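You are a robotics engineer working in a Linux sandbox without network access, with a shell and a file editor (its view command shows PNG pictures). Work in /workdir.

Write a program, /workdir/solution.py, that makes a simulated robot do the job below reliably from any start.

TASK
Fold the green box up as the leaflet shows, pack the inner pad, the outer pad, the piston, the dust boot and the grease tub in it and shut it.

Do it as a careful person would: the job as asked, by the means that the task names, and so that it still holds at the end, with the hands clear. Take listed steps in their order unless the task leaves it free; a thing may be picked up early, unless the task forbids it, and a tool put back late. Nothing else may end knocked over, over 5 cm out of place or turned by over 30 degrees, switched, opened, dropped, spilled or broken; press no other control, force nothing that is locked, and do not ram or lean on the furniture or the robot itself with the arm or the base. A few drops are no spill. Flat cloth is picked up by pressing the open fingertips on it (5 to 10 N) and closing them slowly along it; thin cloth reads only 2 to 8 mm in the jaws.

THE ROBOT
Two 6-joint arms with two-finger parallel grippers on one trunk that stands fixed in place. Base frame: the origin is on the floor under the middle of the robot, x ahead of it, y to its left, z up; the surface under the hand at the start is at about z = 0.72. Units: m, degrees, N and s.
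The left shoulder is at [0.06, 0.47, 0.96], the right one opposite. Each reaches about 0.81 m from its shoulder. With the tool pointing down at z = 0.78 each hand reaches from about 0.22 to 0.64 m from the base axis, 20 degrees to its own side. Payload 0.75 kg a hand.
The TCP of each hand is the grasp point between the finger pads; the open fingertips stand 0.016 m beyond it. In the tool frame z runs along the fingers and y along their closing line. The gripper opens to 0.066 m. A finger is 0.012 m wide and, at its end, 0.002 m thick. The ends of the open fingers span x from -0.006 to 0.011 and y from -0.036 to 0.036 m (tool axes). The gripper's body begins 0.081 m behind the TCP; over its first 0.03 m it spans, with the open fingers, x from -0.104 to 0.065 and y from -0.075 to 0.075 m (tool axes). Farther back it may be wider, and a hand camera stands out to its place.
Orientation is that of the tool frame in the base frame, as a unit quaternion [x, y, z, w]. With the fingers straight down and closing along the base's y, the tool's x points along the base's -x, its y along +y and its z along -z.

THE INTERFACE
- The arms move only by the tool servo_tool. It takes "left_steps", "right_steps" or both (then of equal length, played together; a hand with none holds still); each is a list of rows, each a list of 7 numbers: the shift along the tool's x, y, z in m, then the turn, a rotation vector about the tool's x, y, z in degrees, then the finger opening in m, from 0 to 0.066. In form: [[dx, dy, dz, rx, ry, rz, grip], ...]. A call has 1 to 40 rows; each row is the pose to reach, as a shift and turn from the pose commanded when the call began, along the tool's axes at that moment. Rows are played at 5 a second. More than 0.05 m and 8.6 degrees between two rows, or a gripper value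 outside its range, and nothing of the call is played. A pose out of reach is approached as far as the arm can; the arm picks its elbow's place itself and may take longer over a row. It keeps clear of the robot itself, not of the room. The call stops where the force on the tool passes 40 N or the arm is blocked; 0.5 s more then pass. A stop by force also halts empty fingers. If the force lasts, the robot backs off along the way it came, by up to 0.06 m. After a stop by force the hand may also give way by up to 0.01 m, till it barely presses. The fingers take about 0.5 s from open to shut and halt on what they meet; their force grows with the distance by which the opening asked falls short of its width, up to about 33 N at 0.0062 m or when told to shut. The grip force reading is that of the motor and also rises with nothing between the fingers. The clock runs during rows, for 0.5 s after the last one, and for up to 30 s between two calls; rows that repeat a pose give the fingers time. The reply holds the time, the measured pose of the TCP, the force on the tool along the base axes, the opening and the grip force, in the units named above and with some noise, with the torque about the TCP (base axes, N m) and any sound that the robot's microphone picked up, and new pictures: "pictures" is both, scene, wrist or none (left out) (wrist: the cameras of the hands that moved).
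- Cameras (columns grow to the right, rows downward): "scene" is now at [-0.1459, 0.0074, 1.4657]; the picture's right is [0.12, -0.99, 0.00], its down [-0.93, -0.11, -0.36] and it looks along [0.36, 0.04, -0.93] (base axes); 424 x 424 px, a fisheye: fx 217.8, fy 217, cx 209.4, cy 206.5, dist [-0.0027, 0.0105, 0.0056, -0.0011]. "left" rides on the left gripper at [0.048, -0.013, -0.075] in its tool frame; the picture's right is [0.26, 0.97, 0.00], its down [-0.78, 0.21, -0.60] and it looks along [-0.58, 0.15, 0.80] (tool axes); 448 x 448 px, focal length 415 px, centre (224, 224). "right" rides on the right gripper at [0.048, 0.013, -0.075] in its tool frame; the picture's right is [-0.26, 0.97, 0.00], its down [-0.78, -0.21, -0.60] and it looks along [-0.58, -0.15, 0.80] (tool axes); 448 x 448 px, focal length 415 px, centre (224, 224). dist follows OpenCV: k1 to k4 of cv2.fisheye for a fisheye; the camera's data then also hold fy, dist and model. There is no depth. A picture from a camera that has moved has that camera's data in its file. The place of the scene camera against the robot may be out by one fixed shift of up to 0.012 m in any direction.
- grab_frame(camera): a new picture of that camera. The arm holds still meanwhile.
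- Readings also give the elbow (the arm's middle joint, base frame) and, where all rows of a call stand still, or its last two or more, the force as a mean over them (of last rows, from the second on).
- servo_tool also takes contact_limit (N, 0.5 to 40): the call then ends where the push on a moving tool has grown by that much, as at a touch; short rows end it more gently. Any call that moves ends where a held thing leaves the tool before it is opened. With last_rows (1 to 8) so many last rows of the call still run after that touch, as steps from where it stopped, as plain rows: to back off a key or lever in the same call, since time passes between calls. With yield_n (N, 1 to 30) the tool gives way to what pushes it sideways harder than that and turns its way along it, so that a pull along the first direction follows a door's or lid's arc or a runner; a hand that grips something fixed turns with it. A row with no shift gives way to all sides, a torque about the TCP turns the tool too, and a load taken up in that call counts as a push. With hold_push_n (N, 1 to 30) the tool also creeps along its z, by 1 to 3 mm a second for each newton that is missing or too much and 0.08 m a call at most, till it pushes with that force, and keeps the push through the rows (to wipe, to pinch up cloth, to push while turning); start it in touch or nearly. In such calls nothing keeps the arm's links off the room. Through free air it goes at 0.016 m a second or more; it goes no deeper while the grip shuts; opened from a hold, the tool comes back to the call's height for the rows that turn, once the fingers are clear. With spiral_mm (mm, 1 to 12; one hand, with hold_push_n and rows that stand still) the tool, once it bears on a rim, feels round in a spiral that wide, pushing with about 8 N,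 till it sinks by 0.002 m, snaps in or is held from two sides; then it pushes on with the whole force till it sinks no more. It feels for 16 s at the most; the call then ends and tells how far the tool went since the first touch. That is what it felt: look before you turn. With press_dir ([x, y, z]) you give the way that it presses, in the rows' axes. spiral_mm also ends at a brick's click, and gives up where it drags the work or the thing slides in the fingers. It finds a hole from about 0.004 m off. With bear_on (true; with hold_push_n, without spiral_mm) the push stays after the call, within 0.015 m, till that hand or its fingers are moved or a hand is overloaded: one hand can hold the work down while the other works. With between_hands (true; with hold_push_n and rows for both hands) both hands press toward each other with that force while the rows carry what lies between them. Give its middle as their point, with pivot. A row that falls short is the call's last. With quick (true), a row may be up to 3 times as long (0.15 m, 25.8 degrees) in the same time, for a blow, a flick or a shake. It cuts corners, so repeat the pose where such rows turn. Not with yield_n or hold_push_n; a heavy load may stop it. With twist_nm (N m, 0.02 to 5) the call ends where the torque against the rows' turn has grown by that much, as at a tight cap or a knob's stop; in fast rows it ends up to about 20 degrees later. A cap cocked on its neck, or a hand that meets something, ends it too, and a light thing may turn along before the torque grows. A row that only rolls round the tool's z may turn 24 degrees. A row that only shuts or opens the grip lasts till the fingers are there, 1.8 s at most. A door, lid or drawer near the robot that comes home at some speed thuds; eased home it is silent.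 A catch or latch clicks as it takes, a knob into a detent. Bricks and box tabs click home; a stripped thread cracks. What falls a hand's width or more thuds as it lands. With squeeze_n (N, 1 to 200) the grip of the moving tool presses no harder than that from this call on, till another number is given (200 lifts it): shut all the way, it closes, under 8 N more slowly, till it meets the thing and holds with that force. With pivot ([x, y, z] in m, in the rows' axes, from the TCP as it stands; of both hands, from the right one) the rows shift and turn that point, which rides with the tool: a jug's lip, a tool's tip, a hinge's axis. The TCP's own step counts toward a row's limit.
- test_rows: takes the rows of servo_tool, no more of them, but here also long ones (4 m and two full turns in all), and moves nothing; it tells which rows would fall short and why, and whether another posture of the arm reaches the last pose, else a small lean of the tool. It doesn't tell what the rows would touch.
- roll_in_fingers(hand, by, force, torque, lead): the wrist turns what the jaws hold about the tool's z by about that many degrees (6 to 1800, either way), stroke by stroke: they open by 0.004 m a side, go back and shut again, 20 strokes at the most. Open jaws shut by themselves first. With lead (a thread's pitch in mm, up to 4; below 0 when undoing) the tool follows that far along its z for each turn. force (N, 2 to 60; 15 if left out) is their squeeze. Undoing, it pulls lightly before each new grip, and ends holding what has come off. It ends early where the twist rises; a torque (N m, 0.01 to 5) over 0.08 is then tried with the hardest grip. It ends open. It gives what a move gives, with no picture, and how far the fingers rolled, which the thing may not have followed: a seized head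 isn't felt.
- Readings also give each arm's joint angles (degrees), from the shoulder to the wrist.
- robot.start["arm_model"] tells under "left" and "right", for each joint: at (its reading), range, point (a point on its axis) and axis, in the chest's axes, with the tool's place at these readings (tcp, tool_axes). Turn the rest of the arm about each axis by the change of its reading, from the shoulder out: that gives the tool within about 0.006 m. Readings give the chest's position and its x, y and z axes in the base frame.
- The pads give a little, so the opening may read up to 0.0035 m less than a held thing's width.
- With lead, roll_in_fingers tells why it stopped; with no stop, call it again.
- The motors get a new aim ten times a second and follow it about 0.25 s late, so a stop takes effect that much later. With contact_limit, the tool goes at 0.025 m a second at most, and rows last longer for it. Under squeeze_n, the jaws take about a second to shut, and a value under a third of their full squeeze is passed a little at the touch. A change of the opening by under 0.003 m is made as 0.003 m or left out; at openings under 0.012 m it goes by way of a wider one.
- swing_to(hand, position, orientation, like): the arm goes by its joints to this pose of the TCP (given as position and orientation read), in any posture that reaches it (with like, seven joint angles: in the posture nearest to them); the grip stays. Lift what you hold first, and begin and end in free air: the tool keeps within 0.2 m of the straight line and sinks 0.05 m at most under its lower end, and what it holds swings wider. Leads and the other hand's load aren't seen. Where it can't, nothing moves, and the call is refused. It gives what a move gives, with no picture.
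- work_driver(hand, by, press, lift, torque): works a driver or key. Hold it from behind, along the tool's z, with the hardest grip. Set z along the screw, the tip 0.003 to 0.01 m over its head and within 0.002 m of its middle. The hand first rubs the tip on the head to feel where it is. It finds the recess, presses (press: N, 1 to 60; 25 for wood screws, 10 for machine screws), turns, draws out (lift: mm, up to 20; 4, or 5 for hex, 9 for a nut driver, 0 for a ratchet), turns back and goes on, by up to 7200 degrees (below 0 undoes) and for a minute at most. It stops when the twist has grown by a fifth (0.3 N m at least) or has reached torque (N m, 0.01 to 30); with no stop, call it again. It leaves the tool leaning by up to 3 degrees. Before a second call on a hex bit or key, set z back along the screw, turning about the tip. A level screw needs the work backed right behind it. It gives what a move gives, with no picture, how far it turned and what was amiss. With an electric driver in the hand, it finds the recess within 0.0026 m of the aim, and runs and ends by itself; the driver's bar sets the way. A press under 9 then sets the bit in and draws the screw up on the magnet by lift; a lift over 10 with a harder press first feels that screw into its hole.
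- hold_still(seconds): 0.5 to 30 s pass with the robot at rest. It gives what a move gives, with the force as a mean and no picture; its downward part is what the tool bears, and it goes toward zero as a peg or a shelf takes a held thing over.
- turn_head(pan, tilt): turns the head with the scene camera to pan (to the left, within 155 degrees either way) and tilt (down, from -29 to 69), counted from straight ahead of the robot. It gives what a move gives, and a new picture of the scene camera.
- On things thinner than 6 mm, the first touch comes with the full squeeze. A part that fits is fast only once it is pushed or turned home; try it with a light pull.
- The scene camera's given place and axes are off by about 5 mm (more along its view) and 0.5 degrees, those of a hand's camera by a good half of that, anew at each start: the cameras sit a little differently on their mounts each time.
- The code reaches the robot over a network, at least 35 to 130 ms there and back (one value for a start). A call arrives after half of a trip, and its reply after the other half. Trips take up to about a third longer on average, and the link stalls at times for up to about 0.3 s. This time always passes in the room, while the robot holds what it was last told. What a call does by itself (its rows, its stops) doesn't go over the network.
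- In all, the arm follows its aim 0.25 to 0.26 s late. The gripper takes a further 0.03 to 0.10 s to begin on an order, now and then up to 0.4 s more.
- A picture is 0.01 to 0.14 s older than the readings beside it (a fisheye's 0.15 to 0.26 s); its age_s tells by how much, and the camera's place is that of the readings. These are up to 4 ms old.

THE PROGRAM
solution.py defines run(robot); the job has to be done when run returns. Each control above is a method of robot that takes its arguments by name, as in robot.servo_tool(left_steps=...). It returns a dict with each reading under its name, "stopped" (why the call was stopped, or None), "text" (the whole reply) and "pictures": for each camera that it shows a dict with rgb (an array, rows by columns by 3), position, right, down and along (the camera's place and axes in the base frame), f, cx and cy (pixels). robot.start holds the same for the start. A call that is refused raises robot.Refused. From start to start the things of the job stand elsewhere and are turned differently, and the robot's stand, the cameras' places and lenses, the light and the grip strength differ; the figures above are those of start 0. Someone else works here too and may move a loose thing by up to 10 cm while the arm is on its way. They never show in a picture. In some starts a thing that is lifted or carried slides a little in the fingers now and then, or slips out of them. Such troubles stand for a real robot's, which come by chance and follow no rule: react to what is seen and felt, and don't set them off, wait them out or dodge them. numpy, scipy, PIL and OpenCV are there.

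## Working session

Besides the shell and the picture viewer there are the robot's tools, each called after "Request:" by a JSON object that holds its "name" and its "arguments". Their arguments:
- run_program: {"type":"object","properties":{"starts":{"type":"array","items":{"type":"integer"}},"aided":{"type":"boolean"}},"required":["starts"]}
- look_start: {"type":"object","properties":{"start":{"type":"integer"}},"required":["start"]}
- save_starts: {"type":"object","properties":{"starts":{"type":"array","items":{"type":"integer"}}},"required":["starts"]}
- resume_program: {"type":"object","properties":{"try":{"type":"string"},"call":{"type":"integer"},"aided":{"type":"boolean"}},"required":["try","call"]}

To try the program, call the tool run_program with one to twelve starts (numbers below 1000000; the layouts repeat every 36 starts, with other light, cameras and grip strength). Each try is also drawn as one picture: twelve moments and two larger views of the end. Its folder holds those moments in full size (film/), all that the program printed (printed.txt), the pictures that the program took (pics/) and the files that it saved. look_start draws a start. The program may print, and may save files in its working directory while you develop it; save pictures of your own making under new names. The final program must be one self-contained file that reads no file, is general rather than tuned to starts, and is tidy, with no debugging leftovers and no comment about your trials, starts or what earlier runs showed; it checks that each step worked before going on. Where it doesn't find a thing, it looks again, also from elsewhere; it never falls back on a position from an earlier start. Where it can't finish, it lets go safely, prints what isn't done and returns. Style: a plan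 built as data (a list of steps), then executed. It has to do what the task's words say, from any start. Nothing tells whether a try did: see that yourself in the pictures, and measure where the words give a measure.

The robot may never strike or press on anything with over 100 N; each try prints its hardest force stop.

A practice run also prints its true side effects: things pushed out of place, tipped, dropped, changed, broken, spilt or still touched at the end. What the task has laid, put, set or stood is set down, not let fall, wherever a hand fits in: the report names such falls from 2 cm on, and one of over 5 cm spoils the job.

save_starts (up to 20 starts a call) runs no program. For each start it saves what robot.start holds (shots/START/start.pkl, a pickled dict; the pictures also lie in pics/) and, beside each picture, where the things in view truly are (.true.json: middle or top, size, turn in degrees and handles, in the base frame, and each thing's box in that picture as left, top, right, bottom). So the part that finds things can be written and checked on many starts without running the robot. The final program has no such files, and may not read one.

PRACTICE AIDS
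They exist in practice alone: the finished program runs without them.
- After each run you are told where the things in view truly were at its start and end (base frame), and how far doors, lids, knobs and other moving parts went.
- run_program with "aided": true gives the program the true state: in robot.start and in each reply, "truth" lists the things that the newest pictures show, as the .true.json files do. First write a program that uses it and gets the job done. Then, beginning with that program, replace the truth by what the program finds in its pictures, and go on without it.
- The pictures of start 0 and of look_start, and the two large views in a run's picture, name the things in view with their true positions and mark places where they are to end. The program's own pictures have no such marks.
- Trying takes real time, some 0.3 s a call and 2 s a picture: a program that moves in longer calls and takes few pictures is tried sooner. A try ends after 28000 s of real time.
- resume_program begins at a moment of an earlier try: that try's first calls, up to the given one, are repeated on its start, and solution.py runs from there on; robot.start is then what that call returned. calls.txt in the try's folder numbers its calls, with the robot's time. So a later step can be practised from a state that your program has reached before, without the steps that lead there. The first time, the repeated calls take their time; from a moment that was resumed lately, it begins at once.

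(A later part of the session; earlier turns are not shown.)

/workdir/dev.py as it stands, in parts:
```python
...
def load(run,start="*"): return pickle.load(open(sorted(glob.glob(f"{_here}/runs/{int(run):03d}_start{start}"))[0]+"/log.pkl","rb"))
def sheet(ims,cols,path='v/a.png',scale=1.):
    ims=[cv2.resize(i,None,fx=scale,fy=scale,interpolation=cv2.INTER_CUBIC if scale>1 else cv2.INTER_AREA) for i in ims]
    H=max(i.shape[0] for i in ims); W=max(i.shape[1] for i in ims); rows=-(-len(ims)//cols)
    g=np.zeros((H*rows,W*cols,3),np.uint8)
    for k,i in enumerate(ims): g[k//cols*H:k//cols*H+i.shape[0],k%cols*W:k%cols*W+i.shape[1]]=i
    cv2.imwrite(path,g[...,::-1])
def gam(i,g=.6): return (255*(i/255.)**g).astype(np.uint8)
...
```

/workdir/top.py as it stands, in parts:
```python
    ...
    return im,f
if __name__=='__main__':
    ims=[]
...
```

```bash
cd /workdir; for s in 3 26 34; do echo "### $s"; awk '/^== 24/,/^== 99/' runs/069_start$s/printed.txt | cut -c1-200 | sed 's/(the readings.*//' ; done
```

```text
### 3
== 24 shut the lid | call 687 t 1315
front wall right [-0.    0.71 -0.71] cost 0.02 slack 27 gap 48 q [ 36.  21. 121.  78.  39.  57.]
694 ridge      tip -1 -74 51.3 miss -0.9 -3.6 -4.1 F -8 -10 19 w 0.0 g 22 |  | 335 -12 721 y0 t0
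lid left [ 0.   -0.47 -0.88] cost 0.04 slack 19 gap 45 q [ 13.  16. 135.  57.  34.  56.]
stopped: stopped in row 9 (left hand): the force on the tool passed its limit at 40 N 
696 lift       tip 2 291 2.5 miss 0.0 0.0 0.0 F -0 -0 -1 w 0.0 g 0 | front 90.5 | 335 -12 721 y0 t0
697 lift       tip 1 189 162.9 miss 0.8 -1.1 4.8 F 0 1 -8 w 0.0 g 0 | flap 65.4 lid 21.5 | 335 -12 721 y0 t0
698 lift       tip 3 302 60.5 miss 2.9 -2.9 2.5 F 8 -3 -9 w 0.0 g 0 | flap 60.4 lid 6.1 | 335 -12 721 y-1 t0
lid left [ 0.   -0.77 -0.64] cost 0.02 slack 23 gap 16 q [ -1.  28. 136.  79.  53.  21.]
701 up         tip 1 187 126.2 miss 0.9 -0.4 1.4 F 0 2 -9 w 0.0 g 0 | front 89.8 lid 17.7 | 336 -12 721 y-1 t0
702 up         tip -0 33 167.7 miss -0.2 -0.8 0.9 F -8 12 0 w 0.0 g 0 | lid 22.6 | 336 -12 721 y-1 t0
703 up         tip 1 29 128.9 miss 0.6 -5.1 4.2 F 2 -1 6 w 0.0 g 0 | back 90.5 flap 59.9 lid 33.8 | 336 -11 721 y-1 t0
704 up         tip 0 40 80.3 miss 0.2 -0.3 0.2 F -6 9 6 w 0.0 g 0 | bearL 90.0 bearR 90.0 lid 53.6 | 336 -11 721 y-1 t0
705 left       tip -2 -107 73.9 miss -2.3 -2.2 3.4 F 8 7 -9 w 0.0 g 22 | lid 54.5 | 336 -11 721 y-1 t0
706 down       tip 1 27 69.7 miss 1.5 1.4 -2.0 F -8 12 6 w 0.0 g 0 | lid 69.5 | 336 -14 721 y-1 t0
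flap right [-0.    0.36 -0.93] cost 0.04 slack 26 gap 36 q [ 43.  25. 111.  30.  35. 107.]
711 steer      tip -0 -93 63.7 miss -0.5 -3.9 -0.7 F -9 -10 2 w 0.0 g 23 | flap 62.4 | 336 -14 721 y-1 t0
712 steer      tip -0 -80 55.5 miss -0.2 -3.3 -3.9 F -9 -14 -0 w 0.0 g 22 | flap 87.7 lid 68.4 | 336 -14 721 y-1 t0
713 steer      tip -0 -64 54.6 miss -0.3 -0.5 -0.8 F -9 -14 1 w 0.0 g 22 | flap 111.6 lid 67.8 | 336 -15 721 y-1 t0
714 home       tip 2 24 66.0 miss 2.3 6.3 -2.2 F -10 22 15 w 0.0 g 0 | flap 116.4 lid 74.1 | 337 -15 721 y-1 t0
stopped: stopped in row 5 (left hand): the force on the tool passed its limit at 40 N 
715 home       tip 3 23 65.5 miss 0.0 0.0 0.0 F -2 3 1 w 0.0 g 0 | back 90.0 flap 115.0 lid 75.8 | 338 -17 721 y-1 t0
716 away       tip -2 -117 111.5 miss -2.5 -2.7 3.2 F 8 10 -6 w 0.0 g 22 | back 86.0 bearL 89.4 bearR 89.3 flap 91.8 lid 79.9 | 338 -20 721 y-1 t0
717 home       tip 2 15 51.7 miss 1.9 3.2 -1.8 F -4 10 21 w 0.0 g 0 | back 90.6 bearL 92.2 bearR 92.1 flap 88.4 lid 92.0 wingR 94.5 | 338 -22 721 y0 t0
718 home       tip 1 12 112.7 miss 0.7 -0.1 -0.8 F -0 2 -8 w 0.0 g 0 | back 87.4 bearL 89.5 bearR 89.4 flap 86.2 lid 93.5 | 338 -22 721 y0 t0
723 END        |  | 338 -22 721 y0 t0
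### 26
== 24 shut the lid | call 749 t 1480
front wall right [-0.    0.71 -0.71] cost 0.01 slack 23 gap 52 q [  35.   20.  119.   80.   35. -116.]
755 ridge      tip -1 -70 54.7 miss -0.5 0.4 -0.5 F -7 -10 19 w 0.0 g 25 | front 90.3 | 345 -6 721 y0 t0
lid left [ 0.   -0.47 -0.88] cost 0.04 slack 17 gap 44 q [ 15.  17. 135.  47.  32.  56.]
stopped: stopped in row 7 (left hand): the force on the tool passed its limit at 40 N 
757 lift       tip 3 299 4.0 miss 0.0 0.0 0.0 F 2 -5 0 w 0.4 g 2 |  | 345 -6 721 y0 t0
758 lift       tip -3 188 163.1 miss -3.1 -1.8 5.0 F -1 1 -9 w 0.0 g 0 | flap 60.7 | 345 -6 721 y0 t0
759 lift       tip -2 305 60.7 miss -2.2 0.3 2.7 F 11 -5 -9 w 0.0 g 0 |  | 345 -6 721 y0 t0
lid left [ 0.   -0.77 -0.64] cost 0.02 slack 21 gap 16 q [  1.  28. 136.  69.  50.  20.]
762 up         tip 2 187 127.7 miss 2.1 -0.6 2.9 F 1 2 -9 w 0.0 g 0 | front 89.5 inner 98.6 lid 13.0 top 80.4 | 347 -35 721 y0 t0
763 up         tip -0 32 171.4 miss -0.5 -2.5 4.6 F -10 13 2 w 0.1 g 0 | lid 61.8 | 346 -55 721 y-2 t0
764 up         tip 2 26 152.5 miss 2.5 -8.3 27.8 F -3 6 25 w 0.4 g 1 | lid 88.4 | 348 -59 721 y-2 t0
stopped: stopped in row 3 (left hand): the force on the tool passed its limit at 50 N 
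765 up         tip 4 24 152.3 miss 0.0 0.0 0.0 F -5 6 -1 w 0.0 g 0 | bearL 94.5 | 350 -61 721 y-3 t0
766 left       tip 4 -103 72.6 miss 4.4 1.7 2.3 F 9 8 -10 w 0.0 g 26 | lid 87.9 | 350 -61 721 y-3 t0
stopped: stopped in row 9 (left hand): the force on the tool passed its limit at 40 N 
767 down       tip 8 17 152.7 miss 0.0 0.0 0.0 F 3 -3 1 w 0.1 g 0 | wingL 91.4 | 353 -67 721 y-3 t0
flap right [-0.    0.45 -0.89] cost 0.03 slack 20 gap 42 q [ 41.  25. 113.  47.  29. -83.]
770 steer      tip -2 -91 60.5 miss -1.7 -1.3 -3.3 F -9 -10 4 w 0.0 g 26 |  | 353 -67 721 y-3 t0
771 steer      tip -2 -74 57.9 miss -1.9 2.0 -0.9 F -10 -11 4 w 0.0 g 26 | bearL 97.9 | 353 -67 721 y-3 t0
772 steer      tip -3 -60 54.5 miss -3.4 3.4 -0.3 F -9 -11 6 w 0.0 g 25 | back 21.2 bearL 96.9 | 353 -67 721 y-3 t0
stopped: stopped in row 11 (left hand): the force on the tool passed its limit at 40 N 
773 home       tip 9 12 153.0 miss 0.0 0.0 0.0 F 1 -4 0 w 0.1 g 0 | back 22.6 bearL 106.4 lid 87.4 wingL 92.5 | 354 -69 721 y-3 t0
stopped: stopped in row 10 (left hand): the force on the tool passed its limit at 40 N 
774 home       tip 10 9 152.6 miss 0.0 0.0 0.0 F 0 -3 1 w 0.1 g 0 | bearL 114.2 lid 88.0 wingL 94.3 | 355 -70 721 y-3 t0
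775 away       tip 2 -113 107.3 miss 1.9 1.0 -0.5 F 10 10 -7 w 0.0 g 25 |  | 355 -70 721 y-3 t0
776 home       tip -6 26 31.0 miss -6.3 13.7 -22.5 F -9 14 5 w 0.0 g 0 | back 35.5 bearL 88.4 bearR 92.2 lid 58.8 wingL 90.3 | 355 -100 721 y-1 t0
777 home       tip 0 13 113.8 miss 0.2 0.8 0.3 F -1 3 -8 w 0.0 g 0 | back 34.3 lid 61.4 | 355 -105 721 y0 t0
782 END        |  | 355 -105 721 y0 t0
### 34
== 24 shut the lid | call 721 t 1379
front wall right [ 0.01  0.71 -0.71] cost 0.04 slack 22 gap 36 q [ 36.  19. 122.  79.  34.  61.]
727 ridge      tip -2 -70 51.6 miss -1.9 0.3 -3.9 F -2 -6 18 w 0.0 g 17 | front 90.5 | 340 -11 721 y-1 t0
lid left [-0.   -0.47 -0.88] cost 0.02 slack 18 gap 44 q [ 13.  17. 134.  56.  34.  55.]
stopped: stopped in row 8 (left hand): the force on the tool passed its limit at 40 N 
730 lift       tip 2 295 2.2 miss 0.0 0.0 0.0 F -3 -1 1 w 0.0 g 0 |  | 341 -11 721 y-1 t0
731 lift       tip 2 189 163.8 miss 2.1 -0.9 5.7 F -1 2 -8 w 0.0 g 0 | flap 62.6 lid 13.7 | 341 -11 721 y0 t0
732 lift       tip 1 304 59.9 miss 1.2 -0.6 1.9 F 10 -4 -9 w 0.0 g 0 | flap 61.5 front 90.0 lid -0.1 | 341 -11 721 y0 t0
lid left [-0.01 -0.77 -0.64] cost 0.02 slack 23 gap 16 q [ -1.  28. 135.  77.  52.  20.]
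735 up         tip 1 189 126.7 miss 0.8 1.1 1.9 F -2 3 -9 w 0.0 g 0 | lid 9.4 | 341 -10 721 y0 t0
736 up         tip -0 34 168.2 miss -0.2 -0.4 1.4 F -10 13 -1 w 0.0 g 0 | front 89.5 lid 22.4 | 341 -10 721 y0 t0
737 up         tip -2 32 127.2 miss -1.6 -1.9 2.5 F 4 -1 8 w 0.0 g 0 | back 90.6 flap 61.0 lid 32.8 | 341 -10 721 y0 t0
738 up         tip -1 40 80.6 miss -1.2 -0.3 0.5 F -8 11 6 w 0.0 g 0 | lid 52.7 | 341 -10 721 y0 t0
739 left       tip 1 -105 69.2 miss 1.5 0.3 -1.3 F 7 8 -10 w 0.0 g 17 | lid 53.7 | 341 -10 721 y0 t0
740 down       tip 1 28 69.0 miss 0.7 1.9 -2.7 F -8 13 5 w 0.0 g 0 | bearL 90.4 lid 68.6 | 342 -13 721 y-1 t0
flap right [ 0.    0.36 -0.93] cost 0.04 slack 21 gap 36 q [ 44.  24. 113.  30.  30. 112.]
745 steer      tip -0 -90 61.0 miss -0.3 -1.1 -3.4 F -9 -11 3 w 0.0 g 16 | flap 65.0 | 342 -13 721 y-1 t0
746 steer      tip -0 -79 54.5 miss -0.4 -3.1 -4.8 F -6 -13 2 w 0.0 g 16 | bearL 91.0 flap 85.3 lid 67.9 | 342 -14 721 y-1 t0
747 steer      tip -0 -60 54.5 miss -0.3 2.9 -0.8 F -8 -13 2 w 0.0 g 16 | flap 114.8 lid 66.9 | 342 -14 721 y-1 t0
748 home       tip 2 23 67.2 miss 2.4 5.7 -1.0 F -13 23 16 w 0.0 g 0 | bearL 91.8 flap 118.6 lid 71.1 | 343 -16 721 y-1 t0
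749 home       tip 3 22 66.1 miss 3.2 6.7 4.5 F -10 24 26 w 0.0 g 0 | bearL 95.2 bearR 95.4 flap 117.0 lid 72.3 | 344 -17 721 y-1 t0
750 away       tip 1 -115 107.9 miss 1.4 -0.3 -0.4 F 8 10 -6 w 0.0 g 16 | back 87.5 bearL 89.5 bearR 89.4 flap 84.8 inner 97.8 lid 94.9 | 341 -20 721 y-1 t0
751 home       tip -1 17 50.3 miss -1.4 5.1 -3.2 F -11 16 17 w 0.0 g 0 | back 90.6 bearL 90.7 bearR 90.9 flap 88.2 lid 92.1 | 341 -20 721 y-1 t0
752 home       tip -0 12 117.0 miss -0.5 0.1 3.5 F -2 3 -8 w 0.0 g 0 | back 87.4 bearL 89.5 bearR 89.4 flap 86.6 lid 93.1 | 341 -20 721 y-1 t0
756 END        |  | 341 -20 721 y-1 t0
```

```bash
cd /workdir; for s in 3 10 34; do echo "### $s"; awk '/^== 19/,/^== 24/' runs/069_start$s/printed.txt | cut -c1-150 | sed 's/(the readings.*//' | grep -v '^head\|^slide\|^box' ; done
```

```text
### 3
== 19 pack the inner pad | call 543 t 1058
554  fit 181 0.77 moved 11 -9 -0.1 err 7 2 0.7  | wingL 97(93)
566  fit 182 0.71 moved 0 0 0.4 err 6 2 0.8  | wingL 97(93)
inner pad right cost 0.69 z [ 0.  0. -1.] [ 0.269 -0.248] -> [ 0.3   -0.027] 0
look inner pad 0.97 [-0.4  0. ]
577 grip       tip -74 -239 1.6 miss -0.3 -1.4 -1.4 F -0 -2 6 w 41.3 g 22 |  | 335 -12 722 y0 t0
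578 up         tip -76 -239 48.5 miss -2.2 -1.3 0.5 F -1 -2 -11 w 41.3 g 22 |  | 335 -12 722 y0 t0
584 down       tip -42 -20 4.5 miss -2.5 -3.2 -1.5 F -1 -3 9 w 41.3 g 22 |  | 335 -12 721 y0 t0
put inner pad 1.0 (array([-2.4, -3. ]), 0)
== 20 pack the outer pad | call 588 t 1136
outer pad right cost 3.74 z [ 0.17 -0.   -0.98] [ 0.48  -0.238] -> [0.314 0.029] 0
look outer pad 0.0 False
pack the outer pad: the outer pad had been moved
598  fit 197 0.67 moved 0 0 -0.1 err 6 3 0.6  | wingL 97(93)
outer pad right cost 3.63 z [ 0.17 -0.03 -0.98] [ 0.545 -0.25 ] -> [0.314 0.029] 0
look outer pad 0.88 [ 0.6 -1. ]
607 grip       tip 206 -241 4.2 miss 1.3 2.2 0.3 F -8 -5 4 w 41.3 g 22 |  | 335 -12 721 y0 t0
608 up         tip 202 -242 44.5 miss -2.9 0.4 -4.4 F 2 1 -9 w 41.3 g 22 |  | 335 -12 721 y0 t0
615 down       tip -28 38 7.2 miss -1.0 -1.2 0.4 F -10 -20 8 w 41.3 g 22 |  | 335 -12 721 y0 t0
put outer pad 0 False
== 21 pack the piston | call 621 t 1196
piston right cost 1.49 z [ 0.  0. -1.] [ 0.35  -0.237] -> [ 0.407 -0.005] 150
look piston 1.0 [ 1. -2.]
631 grip       tip 10 -230 9.1 miss 0.6 -0.1 0.1 F -2 -3 6 w 32.7 g 13 |  | 335 -12 721 y0 t0
632 up         tip 8 -231 52.5 miss -1.2 -1.4 -1.5 F -1 -0 -10 w 32.7 g 13 |  | 335 -12 721 y0 t0
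640 down       tip 65 3 11.9 miss -1.3 -1.4 -0.1 F -13 -17 10 w 32.7 g 13 |  | 335 -12 721 y0 t0
put piston 0 False
== 22 pack the dust boot | call 645 t 1236
dust boot right cost 3.20 z [ 0.3   0.17 -0.94] [ 0.556 -0.158] -> [ 0.371 -0.029] -45
look dust boot 0.88 [ 1.6 -0.6]
657 grip       tip 221 -148 5.1 miss 2.3 1.2 0.3 F 1 -0 3 w 37.0 g 3 |  | 335 -12 721 y0 t0
658 up         tip 218 -149 52.6 miss -0.1 0.3 2.9 F 16 9 -8 w 37.0 g 3 |  | 335 -12 721 y0 t0
662 down       tip 30 -20 6.1 miss -2.1 0.1 -1.7 F -9 -15 10 w 37.3 g 4 |  | 335 -12 721 y0 t0
put dust boot 0.9 (array([-6.,  1.]), 45)
== 23 pack the grease tub | call 666 t 1278
grease tub right cost 7.14 z [ 0.55  0.15 -0.82] [ 0.642 -0.178] -> [0.384 0.031] -15
look grease tub 0.89 [ 1.6 -1.4]
675 grip       tip 307 -169 10.0 miss 1.7 1.9 0.1 F -11 -7 5 w 34.0 g 7 | flap 59.7 | 335 -12 721 y0 t0
676 up         tip 306 -170 57.6 miss 0.9 0.6 2.8 F 18 11 -9 w 34.0 g 7 |  | 335 -12 721 y0 t0
683 down       tip 49 41 12.8 miss 1.0 0.9 -0.1 F -7 -16 9 w 34.0 g 7 |  | 335 -12 721 y0 t0
put grease tub 0.94 (array([-3.6, -0.4]), 15)
== 24 shut the lid | call 687 t 1315
### 10
== 19 pack the inner pad | call 586 t 1172
597  fit 208 0.84 moved 9 -9 -0.6 err 9 -0 0.2  | 
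609  fit 183 0.78 moved 0 0 -0.6 err 10 -1 -0.2  | front 93(90)
inner pad right cost 1.27 z [ 0.  0. -1.] [ 0.546 -0.258] -> [ 0.3   -0.023] -1
look inner pad 0.97 [1.  0.4]
621 grip       tip 209 -244 3.5 miss -0.1 1.2 0.5 F 17 8 -6 w 0.0 g 16 | front 89.5 | 330 -9 721 y0 t0
622 up         tip 207 -245 45.3 miss -2.1 0.7 -2.7 F -3 -1 -7 w 0.0 g 16 |  | 330 -9 721 y0 t0
pack the inner pad: the inner pad slipped from the fingers
627  fit 201 0.76 moved 0 0 0.2 err 10 -1 -0.2  | 
inner pad right cost 1.35 z [ 0.  0. -1.] [ 0.545 -0.257] -> [ 0.301 -0.022] 180
look inner pad 0.0 False
pack the inner pad: the inner pad had been moved
639  fit 203 0.77 moved 0 0 0.0 err 11 -1 -0.1  | 
inner pad right cost 2.61 z [ 0.09  0.15 -0.98] [ 0.569 -0.17 ] -> [ 0.301 -0.022] 0
look inner pad 0.94 [0.6 1.6]
649 grip       tip 228 -156 2.7 miss -2.1 0.2 -1.2 F -14 -8 6 w 40.7 g 21 |  | 330 -9 721 y0 t0
650 up         tip 228 -158 41.8 miss -2.5 -1.9 -7.0 F -1 -0 -9 w 40.7 g 21 |  | 330 -9 721 y0 t0
657 down       tip -39 -14 4.9 miss -0.0 -1.1 -1.9 F -7 -14 6 w 40.9 g 22 |  | 330 -9 721 y0 t0
put inner pad 0.96 (array([-4.6, -1. ]), 2)
== 20 pack the outer pad | call 661 t 1298
outer pad right cost 5.18 z [ 0.  0. -1.] [ 0.531 -0.369] -> [0.315 0.034] 0
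look outer pad 0.97 [0.  0.4]
673 grip       tip 190 -359 5.3 miss -1.7 -0.0 2.3 F 16 4 -2 w 41.4 g 21 |  | 330 -9 721 y0 t0
674 up         tip 189 -359 45.7 miss -2.6 -0.1 -2.3 F 12 2 -9 w 41.4 g 21 | flap 61.2 | 330 -9 721 y0 t0
681 down       tip -26 43 7.0 miss -0.4 0.0 1.0 F -10 -21 9 w 41.4 g 21 |  | 330 -9 721 y0 t0
put outer pad 0.98 (array([-2.4,  0.6]), 0)
== 21 pack the piston | call 685 t 1332
pack the piston: the box has been moved
690  fit 159 0.56 moved 18 -1 2.7 err 9 -3 0.5  | sideL 79(91) bearL 85(89) front 94(90)
693  fit 179 0.91 moved 3 2 4.9 err 8 -0 0.1  | 
piston right cost 1.41 z [ 0.  0. -1.] [ 0.332 -0.365] -> [ 0.404 -0.005] 165
look piston 0.99 [ 0.  -0.6]
703 grip       tip -4 -356 9.4 miss 1.4 1.3 0.4 F 2 2 -2 w 33.6 g 13 |  | 330 -9 721 y0 t0
704 up         tip -4 -355 54.4 miss 1.8 1.4 0.4 F -3 -3 -11 w 33.6 g 13 |  | 330 -9 721 y0 t0
712 down       tip 64 4 12.3 miss -1.7 0.4 0.3 F -14 -20 10 w 33.6 g 14 |  | 330 -9 721 y0 t0
put piston 0.9 (array([-2. , -2.4]), -165)
== 22 pack the dust boot | call 716 t 1379
dust boot right cost 6.39 z [ 0.5   0.29 -0.82] [ 0.577 -0.062] -> [ 0.364 -0.029] -45
look dust boot 0.68 [13.4  1.4]
727 grip       tip 254 -46 5.8 miss -0.4 3.8 -0.0 F -10 -7 4 w 36.5 g 3 |  | 330 -9 721 y0 t0
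728 up         tip 254 -45 54.1 miss -0.6 4.3 3.2 F 17 13 -7 w 36.5 g 4 |  | 330 -9 721 y0 t0
734 down       tip 30 -22 7.1 miss 0.8 -1.1 -1.8 F -7 -16 10 w 35.5 g 3 |  | 330 -9 721 y0 t0
put dust boot 0.29 (array([-10.,   2.]), 45)
== 23 pack the grease tub | call 744 t 1427
grease tub right cost 5.01 z [ 0.09  0.15 -0.98] [ 0.399 -0.391] -> [0.378 0.023] 75
look grease tub 0.98 [0.4 1.4]
755 grip       tip 62 -379 8.4 miss -0.6 1.0 0.5 F 6 1 -0 w 33.2 g 7 |  | 331 -7 721 y0 t0
756 up         tip 63 -380 53.7 miss 0.8 -0.2 0.8 F -3 -1 -10 w 33.2 g 7 |  | 331 -7 721 y0 t0
763 down       tip 40 36 13.7 miss 0.9 2.7 2.8 F -10 -14 7 w 33.2 g 7 |  | 331 -7 721 y0 t0
put grease tub 0.99 (array([0.4, 3.4]), -75)
== 24 shut the lid | call 767 t 1469
### 34
== 19 pack the inner pad | call 504 t 1028
515  fit 106 0.89 moved 8 -10 -0.1 err -2 0 -0.3  | 
527  fit 194 0.78 moved -0 -2 -0.5 err -1 -1 -0.0  | 
inner pad right cost 4.72 z [-0.07 -0.07 -0.99] [ 0.495 -0.262] -> [ 0.3   -0.032] 0
look inner pad 0.87 [ 1. -1.]
535 grip       tip 159 -250 4.1 miss 1.1 -0.5 -1.0 F -13 -7 4 w 0.0 g 15 |  | 340 -11 721 y-1 t0
536 up         tip 159 -251 49.5 miss 1.4 -0.8 -0.6 F 1 0 -8 w 0.0 g 15 |  | 340 -11 721 y-1 t0
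pack the inner pad: the inner pad slipped from the fingers
541  fit 206 0.77 moved 0 0 -0.0 err -0 -1 -0.1  | 
inner pad right cost 1.26 z [-0.  0. -1.] [ 0.497 -0.263] -> [ 0.3   -0.024] -1
look inner pad 0.0 False
pack the inner pad: the inner pad had been moved
553  fit 201 0.76 moved -0 -1 0.1 err -0 -1 -0.0  | top 77(81)
inner pad right cost 1.30 z [ 0.  0. -1.] [ 0.48  -0.167] -> [ 0.3   -0.025] 0
look inner pad 0.89 [0.4 0.6]
562 grip       tip 143 -152 2.8 miss 1.4 0.1 -0.2 F -13 -9 6 w 41.3 g 21 |  | 340 -11 721 y-1 t0
563 up         tip 143 -153 45.0 miss 1.1 -0.9 -3.0 F 0 -0 -11 w 41.3 g 21 |  | 340 -11 721 y-1 t0
569 down       tip -43 -15 6.7 miss -2.6 -1.9 0.7 F -2 -6 9 w 41.3 g 21 |  | 340 -11 721 y-1 t0
put inner pad 0.99 (array([-2.6, -2.4]), 1)
== 20 pack the outer pad | call 573 t 1146
outer pad right cost 4.79 z [ 0.15  0.08 -0.98] [ 0.585 -0.211] -> [0.314 0.031] 0
look outer pad 0.87 [0.6 2. ]
585 grip       tip 248 -194 4.2 miss -0.0 0.7 0.4 F -3 -2 6 w 41.3 g 21 | flap 60.8 | 340 -11 721 y-1 t0
586 up         tip 245 -195 45.8 miss -2.9 -0.2 -3.1 F 0 0 -10 w 41.3 g 21 |  | 340 -11 721 y-1 t0
594 down       tip -25 45 8.3 miss 2.4 1.9 1.4 F 3 4 8 w 41.3 g 21 |  | 340 -11 721 y-1 t0
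put outer pad 0.95 (array([1.6, 2. ]), -2)
== 21 pack the piston | call 598 t 1182
piston right cost 1.19 z [ 0.  0. -1.] [ 0.318 -0.272] -> [ 0.406 -0.009] 150
look piston 0.98 [-1.   1.4]
609 grip       tip -20 -259 12.5 miss 0.9 -1.2 3.5 F 8 7 -3 w 33.6 g 13 |  | 340 -11 721 y-1 t0
610 up         tip -19 -259 56.7 miss 1.9 -0.8 2.7 F -0 -1 -12 w 33.6 g 13 |  | 340 -11 721 y-1 t0
615 down       tip 66 4 14.5 miss -0.0 -0.5 2.5 F 4 4 9 w 33.6 g 13 |  | 340 -11 721 y-1 t0
put piston 0 False
== 22 pack the dust boot | call 620 t 1221
dust boot right cost 1.86 z [ 0.  0. -1.] [ 0.396 -0.239] -> [ 0.37  -0.029] 75
look dust boot 0.85 [0. 0.]
631 grip       tip 60 -226 3.7 miss 3.0 0.4 0.7 F -10 -8 5 w 36.8 g 4 |  | 340 -11 721 y-1 t0
632 up         tip 60 -226 49.9 miss 2.4 0.4 1.9 F 3 1 -10 w 36.5 g 4 |  | 340 -11 721 y-1 t0
637 down       tip 29 -17 5.3 miss -1.0 -0.9 -0.7 F -12 -16 10 w 36.5 g 4 |  | 340 -11 721 y-1 t0
put dust boot 0.91 (array([-1.4, -2.6]), -75)
== 23 pack the grease tub | call 641 t 1260
grease tub right cost 6.06 z [ 0.55  0.15 -0.82] [ 0.613 -0.117] -> [0.38  0.023] -15
look grease tub 0.9 [0.6 3.4]
649 grip       tip 280 -97 11.5 miss 1.5 0.7 1.7 F -11 -8 6 w 34.9 g 8 |  | 341 -11 721 y-1 t0
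650 up         tip 279 -98 54.1 miss 0.5 -0.3 -0.8 F 15 13 -10 w 34.9 g 8 |  | 341 -11 721 y-1 t0
655 down       tip 45 36 16.8 miss 1.1 0.3 3.9 F -6 -12 11 w 34.6 g 7 |  | 340 -11 721 y-1 t0
put grease tub 0.21 (array([-2.,  0.]), 15)
pack the grease tub: the grease tub is not in sight
720  fit 197 0.75 moved -0 -0 -0.1 err -1 -2 -0.2  | top 76(81)
== 24 shut the lid | call 721 t 1379
```

```bash
cd /workdir; cat dev.py; ls runs/069_start34 runs/069_start34/pics | head -30
```

```text
import glob,os,sys,pickle,json
_here=os.path.dirname(os.path.abspath(__file__))
for _f in sorted(glob.glob(_here+'/src/[a-y]_*.py')): exec(compile(open(_f).read(),_f,'exec'))
np.set_printoptions(precision=3,suppress=True,linewidth=170)
exec(open(_here+'/exp/devkit.py').read())
def load(run,start="*"): return pickle.load(open(sorted(glob.glob(f"{_here}/runs/{int(run):03d}_start{start}"))[0]+"/log.pkl","rb"))
def sheet(ims,cols,path='v/a.png',scale=1.):
    ims=[cv2.resize(i,None,fx=scale,fy=scale,interpolation=cv2.INTER_CUBIC if scale>1 else cv2.INTER_AREA) for i in ims]
    H=max(i.shape[0] for i in ims); W=max(i.shape[1] for i in ims); rows=-(-len(ims)//cols)
    g=np.zeros((H*rows,W*cols,3),np.uint8)
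    for k,i in enumerate(ims): g[k//cols*H:k//cols*H+i.shape[0],k%cols*W:k%cols*W+i.shape[1]]=i
    cv2.imwrite(path,g[...,::-1])
def gam(i,g=.6): return (255*(i/255.)**g).astype(np.uint8)
def draw(view,C,B,angles={},scale=1):
    im=cv2.resize(gam(np.clip(view.rgb,0,255),.75),None,fx=scale,fy=scale,interpolation=cv2.INTER_CUBIC)
    panel,P,uv,n=visible_rim(view,inv(C)@B,panel_frames(angles))
    for (u,v) in (uv+.5)*scale-.5: cv2.circle(im,(int(round(u)),int(round(v))),1,(255,0,255),-1)
    return im
def view_of(e):
    v=View(e['pic'],e['pose']); v.hidden=np.unpackbits(e['hidden'])[:v.light.size].reshape(v.light.shape).astype(np.float32); v.hand=e['snap']; v.q=e['q']; return v
def arm_of(e,h):
    a=Arm(h); vars(a).update(e['arms'][h]); return a
def box_of(e):
    s=pickle.loads(e['state']); return s['box'] if isinstance(s,dict) else s
def tips(run,h,lo=0,hi=999):
    for e in load(run):
        if 'reply' in e and lo<=e['n']<=hi and e['state'] and box_of(e) is not None:
            a=arm_of(e,h); B=box_of(e); T=inv(B)@a.pose
            print(e['n'],*[(apply(T,TIP+EY*s*a.width/2)*1000).round(1) for s in (-1,1)],'z',T[:3,2].round(2),'F',(B[:3,:3].T@a.force).round(),'g',e['reply'][h+'_grasp_force'],'w',round(a.width*1000,1),'ask',round(a.grip*1000,1))
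def dry(run,start,n=9999):
    A=load(run,start); e=[e for e in A if 'reply' in e and e['n']<=n][-1]
    rig=Rig.__new__(Rig); rig.arm={h:arm_of(e,h) for h in HANDS}; rig.log=[]; rig.carrying=False; rig.clicks=e.get('clicks',0); rig.reply=e['reply']; rig.rows=0; rig.trace=[]; rig.scene_error=e['scene_error']
    def send(tracks,**o):
        rig.rows+=max(map(len,tracks.values()))+3
        for h,t in tracks.items():
            a=rig.arm[h]; a.command,a.grip=t[-1]; a.q=a.goal; a.width=a.grip
        return True
    rig.send=send; rig.look=lambda c:None; rig.wait=lambda s:setattr(rig,"rows",rig.rows+5*s); room=Room(rig); vars(room).update(pickle.loads(e['state'])); room.bench=unpack_bench(A[-1]['bench'])
    return rig,room
def sync(*a): pass
_base={}
def fresh(box,angles,src=(65,0),parts=False):
    if src not in _base: _base[src]=dry(*src)
    rig,room=_base[src]; room.box=frame(turn(EZ,box[2]),(box[0],box[1],TABLE)); room.angles=dict(angles)
    if not parts: room.parts={}
    for h,a in rig.arm.items(): a.q=a.goal=a.joints(PARK[h]); a.command=PARK[h]; a.grip=a.width=0.
    return rig,room
def trial(box,angles,f,src=(65,0)):
    import io,contextlib,re
    rig,room=fresh(box,angles,src); o=io.StringIO()
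    with contextlib.redirect_stdout(o):
        try: r=f(room)
        except Trouble as e: r=np.inf
    if r is None: r=sum(map(float,re.findall(r'cost (\S+)',o.getvalue())))
    return '  -  ' if r>99 else '%5.1f'%r
def table(title,angles,fs,xs=(.36,.38,.40,.42),ys=(-.02,.02,.06,.1,.14,.18),yaw=0,src=(65,0)):
    print(title,'yaw',yaw,'| y',ys)
    for x in xs: print('%.2f'%x,' | '.join(''.join(trial((x,y,yaw),angles,f,src) for y in ys) for f in fs),flush=True)
def map_picture(b,k=3):
    im=cv2.applyColorMap(np.clip(b.heights*255/.16,0,255).astype(np.uint8),cv2.COLORMAP_JET)[...,::-1].copy()
    im[b.heights==0]=(90,90,90); im[b.bare]=(230,210,170); im[~b.top]=0
    im=cv2.resize(im[::-1,::-1],None,fx=k,fy=k,interpolation=cv2.INTER_NEAREST)
    for y in np.arange(-.7,.7,.1): im[::6,int((.757-y)/.006*k)]=255 if abs(y)>.01 else (255,0,255)
    for x in np.arange(.2,.8,.1): im[int((.877-x)/.006*k),::6]=255
    return im
def why(room,hand,stroke,touch):
    arm,other=room.rig.arm[hand],room.rig.arm[OTHER[hand]]; js=[None]
    for w in stroke: js.append(arm.joints(w.pose,js[-1]))
    js=js[1:]; s=[slack(q) for q in js]; k=int(np.argmin(s)); out='slack %.0f@%d %s'%(s[k],k,None if js[k] is None else js[k].round())
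    others=arm_balls(other,other.q,other.width); G={}
    for k,(q,w) in enumerate(zip(js,stroke)):
        if q is None: continue
        b=arm_balls(arm,q,w.width)
        g=dict(deck=distances(b,[DECK])-RADII,things=room.bench.clearance(b)-RADII,other=(np.linalg.norm(b[:,None]-others,axis=2)-RADII).min(1)-.004-RADII,
               body=(distances(b,[BENCH]+room.panels())-RADII)[~ON_FINGER],fing=(distances(b,room.panels(touch))-RADII)[ON_FINGER])
        for n,v in g.items(): G[n]=min(G.get(n,(9,0)),(v.min(),k))
    return out+' '+' '.join('%s %.0f@%d'%(n,v*1000,k) for n,(v,k) in G.items() if v<.012)
def shot(s):
    d=pickle.load(open(f'{_here}/shots/{s}/start.pkl','rb')); T={}
    for f in glob.glob(f'{_here}/shots/{s}/pics/*.true.json'):
        T.update({t['name']:t for t in json.load(open(f))['things']})
    V={}
    for c,p in d['pictures'].items():
        v=V[c]=View(p); v.hand=c
        if c!='scene': v.hidden=finger_mask(v,CAMERA[c],WIDE,14)
    return V,T
def snaps(run,s='*'):
    L=load(run,s); E=[e for e in L if 'snap' in e]; last=[e for e in L if 'reply' in e][-1]; T={}; V=[]
    for e in E:
        v=view_of(e); v.truth={t['name']:t for t in e['truth'] or []}; T.update(v.truth)
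        if e['snap']!='scene':
            a=arm_of(last,e['snap']); v.pose=a.true_pose(e['q'])@a.mount
        V.append(v)
    return V,T
def rectify(v,c,half,z,cell=.001,yaw=0):
    g=np.arange(-half,half,cell); x,y=np.meshgrid(g,g); R=turn(EZ,yaw)
    P=np.stack([x,y,0*x],-1)@R.T+(c[0],c[1],z)
    return np.clip(sample(v.rgb,v.project(P)),0,255).astype(np.uint8)
runs/069_start34:
calls.txt
film
film.png
log.pkl
pics
printed.txt
solution.py

runs/069_start34/pics:
000_left.json
000_left.png
000_right.json
000_right.png
000_scene.json
000_scene.png
003_scene.json
003_scene.png
007_left.json
007_left.png
011_left.json
011_left.png
013_left.json
013_left.png
018_right.json
018_right.png
021_right.json
021_right.png
023_right.json
023_right.png
```

```bash
cd /workdir; ls runs/069_start34/pics/*.png | awk -F/ '{print $4}' | awk -F_ '$1>610 && $1<670' | tr '\n' ' '; echo; ls runs/069_start10/pics/*.png | awk -F/ '{print $4}' | awk -F_ '$1>720' | tr '\n' ' '; echo;  ls runs/069_start26/pics/*.png | awk -F/ '{print $4}' | awk -F_ '$1>640' | tr '\n' ' '; awk '/^== 19/,/^== 24/' runs/069_start26/printed.txt | cut -c1-150 | grep -v '^head\|^slide\|^box\|grip\| up '
```

```text
619_right.png 621_scene.png 624_right.png 644_right.png 646_scene.png 650_right.png 666_right.png 668_scene.png 
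729_right.png 731_scene.png 733_scene.png 735_left.png 736_scene.png 738_left.png 739_scene.png 742_right.png 760_right.png 762_scene.png 766_right.png 782_right.png 784_right.png 786_right.png 788_right.png 790_scene.png 793_right.png 811_right.png 847_scene.png 
641_scene.png 644_left.png 651_left.png 657_left.png 665_left.png 674_scene.png 679_left.png 683_scene.png 688_left.png 689_scene.png 692_right.png 706_right.png 708_scene.png 711_right.png 729_right.png 731_scene.png 734_right.png 753_right.png 755_scene.png 758_right.png 773_right.png 775_scene.png 779_right.png 796_right.png 831_scene.png == 19 pack the inner pad | call 623 t 1263
631  fit 189 0.76 moved 11 -11 0.2 err -5 -5 -0.2  | wingL 94(90)
640  fit 185 0.76 moved 2 0 0.0 err -4 -4 -0.2  | wingL 94(90)
inner pad right cost 1.27 z [ 0.  0. -1.] [ 0.278 -0.236] -> [ 0.302 -0.023] 0
look inner pad 0.92 [ 1.  -1.6]
655 down       tip -41 -14 5.4 miss -0.7 -1.4 -0.6 F -0 2 11 w 41.4 g 19 |  | 345 -5 721 y0 t0
put inner pad 0.98 (array([-3.4, -1.6]), 1)
== 20 pack the outer pad | call 659 t 1333
outer pad right cost 5.66 z [-0.17  0.   -0.98] [ 0.448 -0.249] -> [0.312 0.033] -180
look outer pad 0.98 [ 0.  -0.4]
678 down       tip -29 46 7.9 miss 1.9 2.9 1.0 F -14 -24 7 w 41.4 g 20 |  | 345 -6 721 y0 t0
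put outer pad 0.87 (array([1., 1.]), 1)
== 21 pack the piston | call 682 t 1366
piston right cost 1.36 z [ 0.3   0.17 -0.94] [ 0.592 -0.173] -> [ 0.408 -0.006] 0
look piston 1.0 [-0.4  0. ]
702 down       tip 67 6 11.6 miss -0.5 0.4 -2.2 F -11 -17 5 w 32.8 g 12 |  | 345 -6 721 y0 t0
put piston 0.99 (array([3., 3.]), 0)
== 22 pack the dust boot | call 706 t 1402
dust boot right cost 1.20 z [ 0.  0. -1.] [ 0.541 -0.274] -> [ 0.376 -0.03 ] 30
look dust boot 0.85 [-1.6  0. ]
722 down       tip 33 -21 5.1 miss -1.3 -0.6 -0.9 F -0 -2 9 w 37.5 g 3 |  | 345 -6 721 y0 t0
put dust boot 0.84 (array([-0.6, -0.4]), -30)
== 23 pack the grease tub | call 726 t 1438
grease tub right cost 3.73 z [ 0.17 -0.3  -0.94] [ 0.568 -0.343] -> [0.378 0.026] 75
look grease tub 0.93 [-0.6  0. ]
745 down       tip 39 36 14.3 miss 0.4 -0.5 2.6 F -8 -15 11 w 34.9 g 7 |  | 345 -6 721 y0 t0
put grease tub 0.77 (array([-0.6,  0.6]), -75)
== 24 shut the lid | call 749 t 1480
```

```bash
cd /workdir; cat > /tmp/p1.py <<'E'
import sys; sys.path.insert(0,'/workdir')
from dev import *
def pics(run,s,lo,hi,cams=('left','right')):
    n=0; out=[]
    for e in load(run,s):
        if 'reply' in e: n=e['n']
        if 'snap' in e and lo<=n<=hi and e['snap'] in cams:
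            im=gam(np.array(e['pic']['rgb']),.75).copy(); cv2.putText(im,f'{s}:{n}',(5,20),0,.6,(255,255,0),2); out.append(im)
    return out
if __name__=='__main__':
    ims=[]
    for a in sys.argv[1:]:
        r,s,lo,hi,*c=a.split(':'); ims+=pics(r,s,int(lo),int(hi),c or ('left','right'))
    sheet(ims,min(4,len(ims)),scale=.8 if len(ims)>4 else 1)
E
python3 /tmp/p1.py 69:34:636:642 69:34:655:662 69:10:734:744 69:10:763:767
```

```text
(no output)
```

View /workdir/v/a.png

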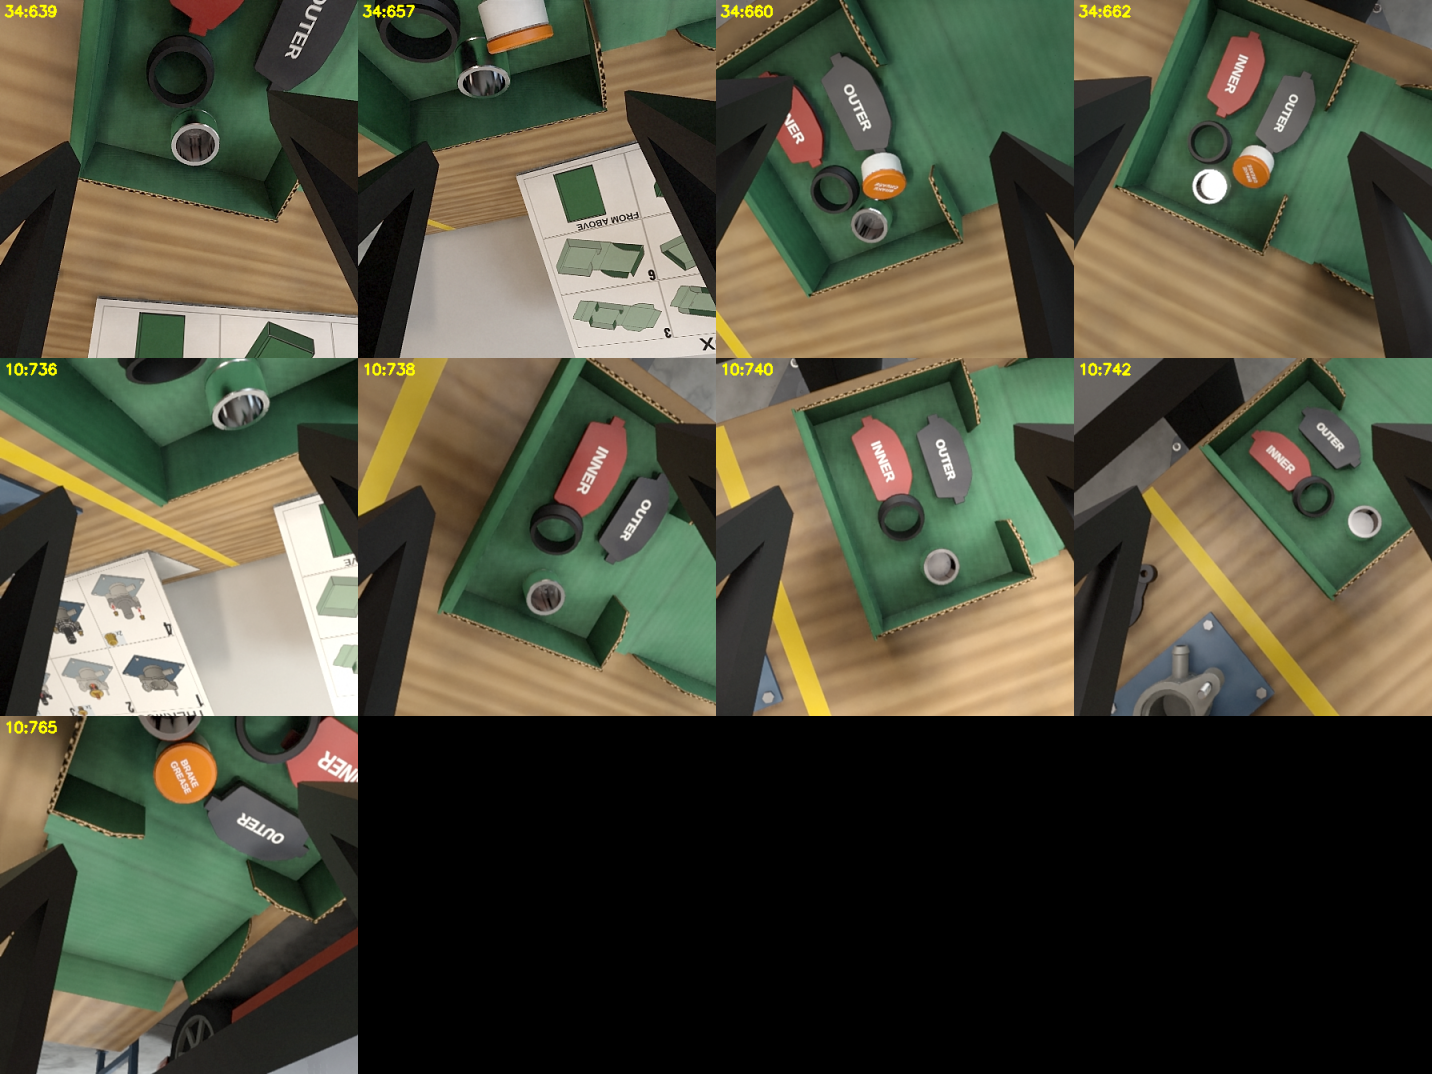

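```bash
cd /workdir; awk '/^== 15/,/^== 16/' runs/069_start20/printed.txt | cut -c1-170 | grep -v '^slide' | head -40; echo; cat runs/069_start*/printed.txt | grep ' fit ' | awk '{print $4}' | sort -n | awk '{a[NR]=$1} END {print NR, a[1],a[2],a[3],a[4],a[5],a[8],a[12],a[int(NR*.1)],a[int(NR/2)]}'; grep -h ' fit ' runs/069_start*/printed.txt | awk '$4<.72' | cut -c1-150; grep -h '^head' runs/069_start*/printed.txt | awk '{print $NF}' | sort -n | uniq -c | tr '\n' ';'
```

```text
== 15 fold the front wall up and roll the inner wall over | call 536 t 1030
floor left [-0.   -0.56 -0.83] cost 0.01 slack 15 gap 23 q [ 41.  24. 118.  61.  28. -16.]
head 0.71 170 173 0.93 7
541  fit 107 0.84 moved 2 3 0.3 err -0 -3 -0.3 front 1(0) | 
inner wall right [ 0.    0.07 -1.  ] cost 0.05 slack 22 gap 42 q [53. 32. 93.  3. 51. 50.]
545 work       tip -0 -124 33.9 miss -0.2 -1.1 -1.7 F -11 -27 11 w 66.0 g 1 | inner 28.1 sideR 87.8 top 25.5 | 333 63 721 y0 t0
548  fit 145 0.90 moved -1 1 -0.4 err -2 -1 -0.6 front -1(0) | 
front wall right [ 0.14  0.58 -0.8 ] cost 5.38 slack 5 gap 6 q [ 45.  18. 128.  87.  17. -33.]
554  fit 204 0.83 moved 2 -0 -0.3 err -1 -1 -0.9 front 38(-99) | inner 6(11)
fold the front wall up and roll the inner wall over: the right hand cannot get at the inner wall
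head 0.83 223 222 0.93 12
560  fit 220 0.84 moved -3 -3 0.8 err -4 -4 -0.1  | 
floor left [-0.   -0.56 -0.83] cost 0.01 slack 15 gap 24 q [ 41.  24. 119.  61.  27. -16.]
head 0.72 162 164 0.90 8
565  fit 281 0.85 moved 5 3 -0.3 err 1 -0 -0.5 front 36(-99) | 
fold the front wall up and roll the inner wall over: the right hand cannot get at the inner wall
head 0.83 226 226 0.94 12
571  fit 223 0.89 moved -5 -4 0.3 err -4 -3 -0.2  | 
box right [ 0.  0. -1.] cost 1.16 slack 13 gap 25 q [  61.   51.   58.    1.   70. -136.]
box left [ 0.  0. -1.] cost 0.00 slack 21 gap 62 q [ 41.  19. 118.  -2.  42.  -2.]
head 0.62 109 108 0.89 10
587  fit 233 0.65 moved 0 -1 0.3 err -5 -3 -0.3  | top 6(10)
floor left [ 0.   -0.56 -0.83] cost 0.02 slack 15 gap 24 q [ 42.  23. 120.  62.  27. -17.]
head 0.69 153 155 0.88 6
592  fit 164 0.83 moved 5 4 -0.1 err 0 1 -0.5 front 38(-99) | inner 6(10)
fold the front wall up and roll the inner wall over: the right hand cannot get at the inner wall
head 0.82 219 219 0.92 14
598  fit 222 0.88 moved -3 -6 0.3 err -4 -4 -0.3  | 
floor left [ 0.   -0.56 -0.83] cost 0.01 slack 15 gap 24 q [ 42.  23. 119.  62.  27. -16.]
head 0.7 157 158 0.90 10
603  fit 207 0.87 moved 5 5 -0.2 err 1 1 -0.5 front 37(-99) | inner 7(10)
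fold the front wall up and roll the inner wall over: the right hand cannot get at the inner wall
GAVE UP

300 0.20 0.23 0.48 0.50 0.51 0.53 0.57 0.67 0.87
256  fit 16 0.20 moved 0 -5 -3.7 err -75 4 -0.4 sideL 50(27)? fearL -25(-1)? bearL -2(0)? | 
273  fit 99 0.65 moved 21 1 -1.8 err -27 2 -2.0 sideL 112(37) fearL 1(-1)? bearL -17(0)? | 
290  fit 53 0.23 moved 11 -1 0.2 err -22 4 0.2 fearL 21(-99)? bearL 10(0)? | sideL 110(36)
293  fit 111 0.51 moved 7 -1 0.2 err -7 2 0.0 fearL -19(-1)? bearL -60(0)? | sideL 111(36)
296  fit 178 0.62 moved 7 -1 0.0 err -7 1 -0.1 fearL 10(-1)? bearL 1(0)? | sideL 112(36)
309  fit 138 0.57 moved 1 -0 -0.1 err -7 3 0.2 fearL 10(-1)? bearL 0(0)? | sideL 112(36)
312  fit 144 0.55 moved 1 -1 -0.3 err -7 2 0.0 fearL -26(-1)? bearL 2(0)? | sideL 113(36)
315  fit 64 0.68 moved 0 -1 -0.2 err -8 2 0.1 fearL -60(-1)? bearL -60(0)? | sideL 112(36)
321  fit 60 0.52 moved 2 1 0.1 err -6 3 0.2 fearL 5(-1)? bearL -12(0)? | sideL 84(36)
324  fit 98 0.61 moved -1 2 -0.1 err -8 4 -0.0 fearL -60(-1)? bearL -50(0)? | sideL 84(36)
338  fit 161 0.56 moved 1 2 -0.1 err -7 4 0.2 fearL 95(-1)? bearL -56(0)? | sideL 85(36)
347  fit 56 0.52 moved 0 -1 -0.1 err -6 3 0.1 fearL 2(-1)? bearL -9(0)? | sideL 83(36)
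350  fit 102 0.63 moved -1 -0 0.1 err -7 3 0.1 fearL -60(-1)? bearL -50(0)? | sideL 84(36)
353  fit 26 0.63 moved -1 -2 -0.0 err -7 2 0.1 fearL -60(-1)? bearL 1(0)? | sideL 91(36)
364  fit 175 0.61 moved -1 -0 -0.0 err -7 3 0.1 fearL -26(-1)? bearL -60(0)? | sideL 86(36)
370  fit 57 0.50 moved 1 -0 0.0 err -6 3 0.2 fearL 2(-1)? bearL -8(0)? | sideL 81(36)
373  fit 98 0.61 moved -1 1 0.1 err -8 4 0.3 fearL -60(-1)? bearL -50(0)? | sideL 84(36)
379  fit 49 0.70 moved 1 -1 -0.0 err -6 2 0.2 fearL -44(-1)? bearL -4(0)? | sideL 84(36)
387  fit 165 0.57 moved 1 2 -0.2 err -7 3 0.1 fearL 95(-1)? bearL -57(0)? | sideL 85(36)
396  fit 52 0.48 moved 0 -0 -0.1 err -6 3 0.0 fearL 2(-1)? bearL -8(0)? | sideL 82(36)
399  fit 96 0.61 moved -1 1 0.0 err -8 4 0.2 fearL -60(-1)? bearL -50(0)? | sideL 84(36)
402  fit 27 0.64 moved -0 -0 0.0 err -7 3 0.1 fearL -60(-1)? bearL 1(0)? | sideL 91(36)
405  fit 77 0.53 moved -2 -0 -0.2 err -8 3 -0.1 fearL -60(-1)? bearL -11(0)? | sideL 85(36)
442  fit 162 0.71 moved 5 4 0.2 err 11 2 -0.1 front 93(90) | 
690  fit 159 0.56 moved 18 -1 2.7 err 9 -3 0.5  | sideL 79(91) bearL 85(89) front 94(90)
364  fit 74 0.65 moved 5 2 -1.0 err 3 -3 -2.0 fearL 91(90) | 
445  fit 181 0.57 moved 9 1 -1.7 err -5 -3 -0.3  | sideL 79(90) fearL 98(90)
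460  fit 231 0.70 moved 2 -2 -1.3 err -6 -3 -0.4  | 
504  fit 240 0.68 moved -6 -5 -0.6 err -5 -3 -0.4  | 
516  fit 238 0.67 moved 2 1 -0.2 err -5 -3 -0.4  | 
531  fit 107 0.66 moved -2 -5 -0.2 err -2 -6 -0.5 sideR 88(88) | 
587  fit 233 0.65 moved 0 -1 0.3 err -5 -3 -0.3  | top 6(10)
467  fit 120 0.71 moved 2 -5 -0.9 err 1 -3 -0.1 front 86(90)? | sideL 87(92)
277  fit 203 0.61 moved 11 -5 -3.1 err 4 2 0.3  | sideL 81(92)
566  fit 182 0.71 moved 0 0 0.4 err 6 2 0.8  | wingL 97(93)
598  fit 197 0.67 moved 0 0 -0.1 err 6 3 0.6  | wingL 97(93)
274  fit 194 0.61 moved 11 -2 -0.7 err -2 -0 0.1  | sideL 80(92) fearL 97(91)
286  fit 198 0.60 moved -1 1 -0.5 err -2 -0 -0.1  | sideL 84(92) fearL 96(91)
      3 0;     10 1;     30 2;     29 3;     28 4;     15 5;     14 6;      8 7;     11 8;      8 9;      8 10;      2 11;      6 12;      4 13;      7 14;      2 15;      5 16;      7 17;      6 18;      1 19;      1 20;      2 22;      1 23;      1 28;      1 76;
```

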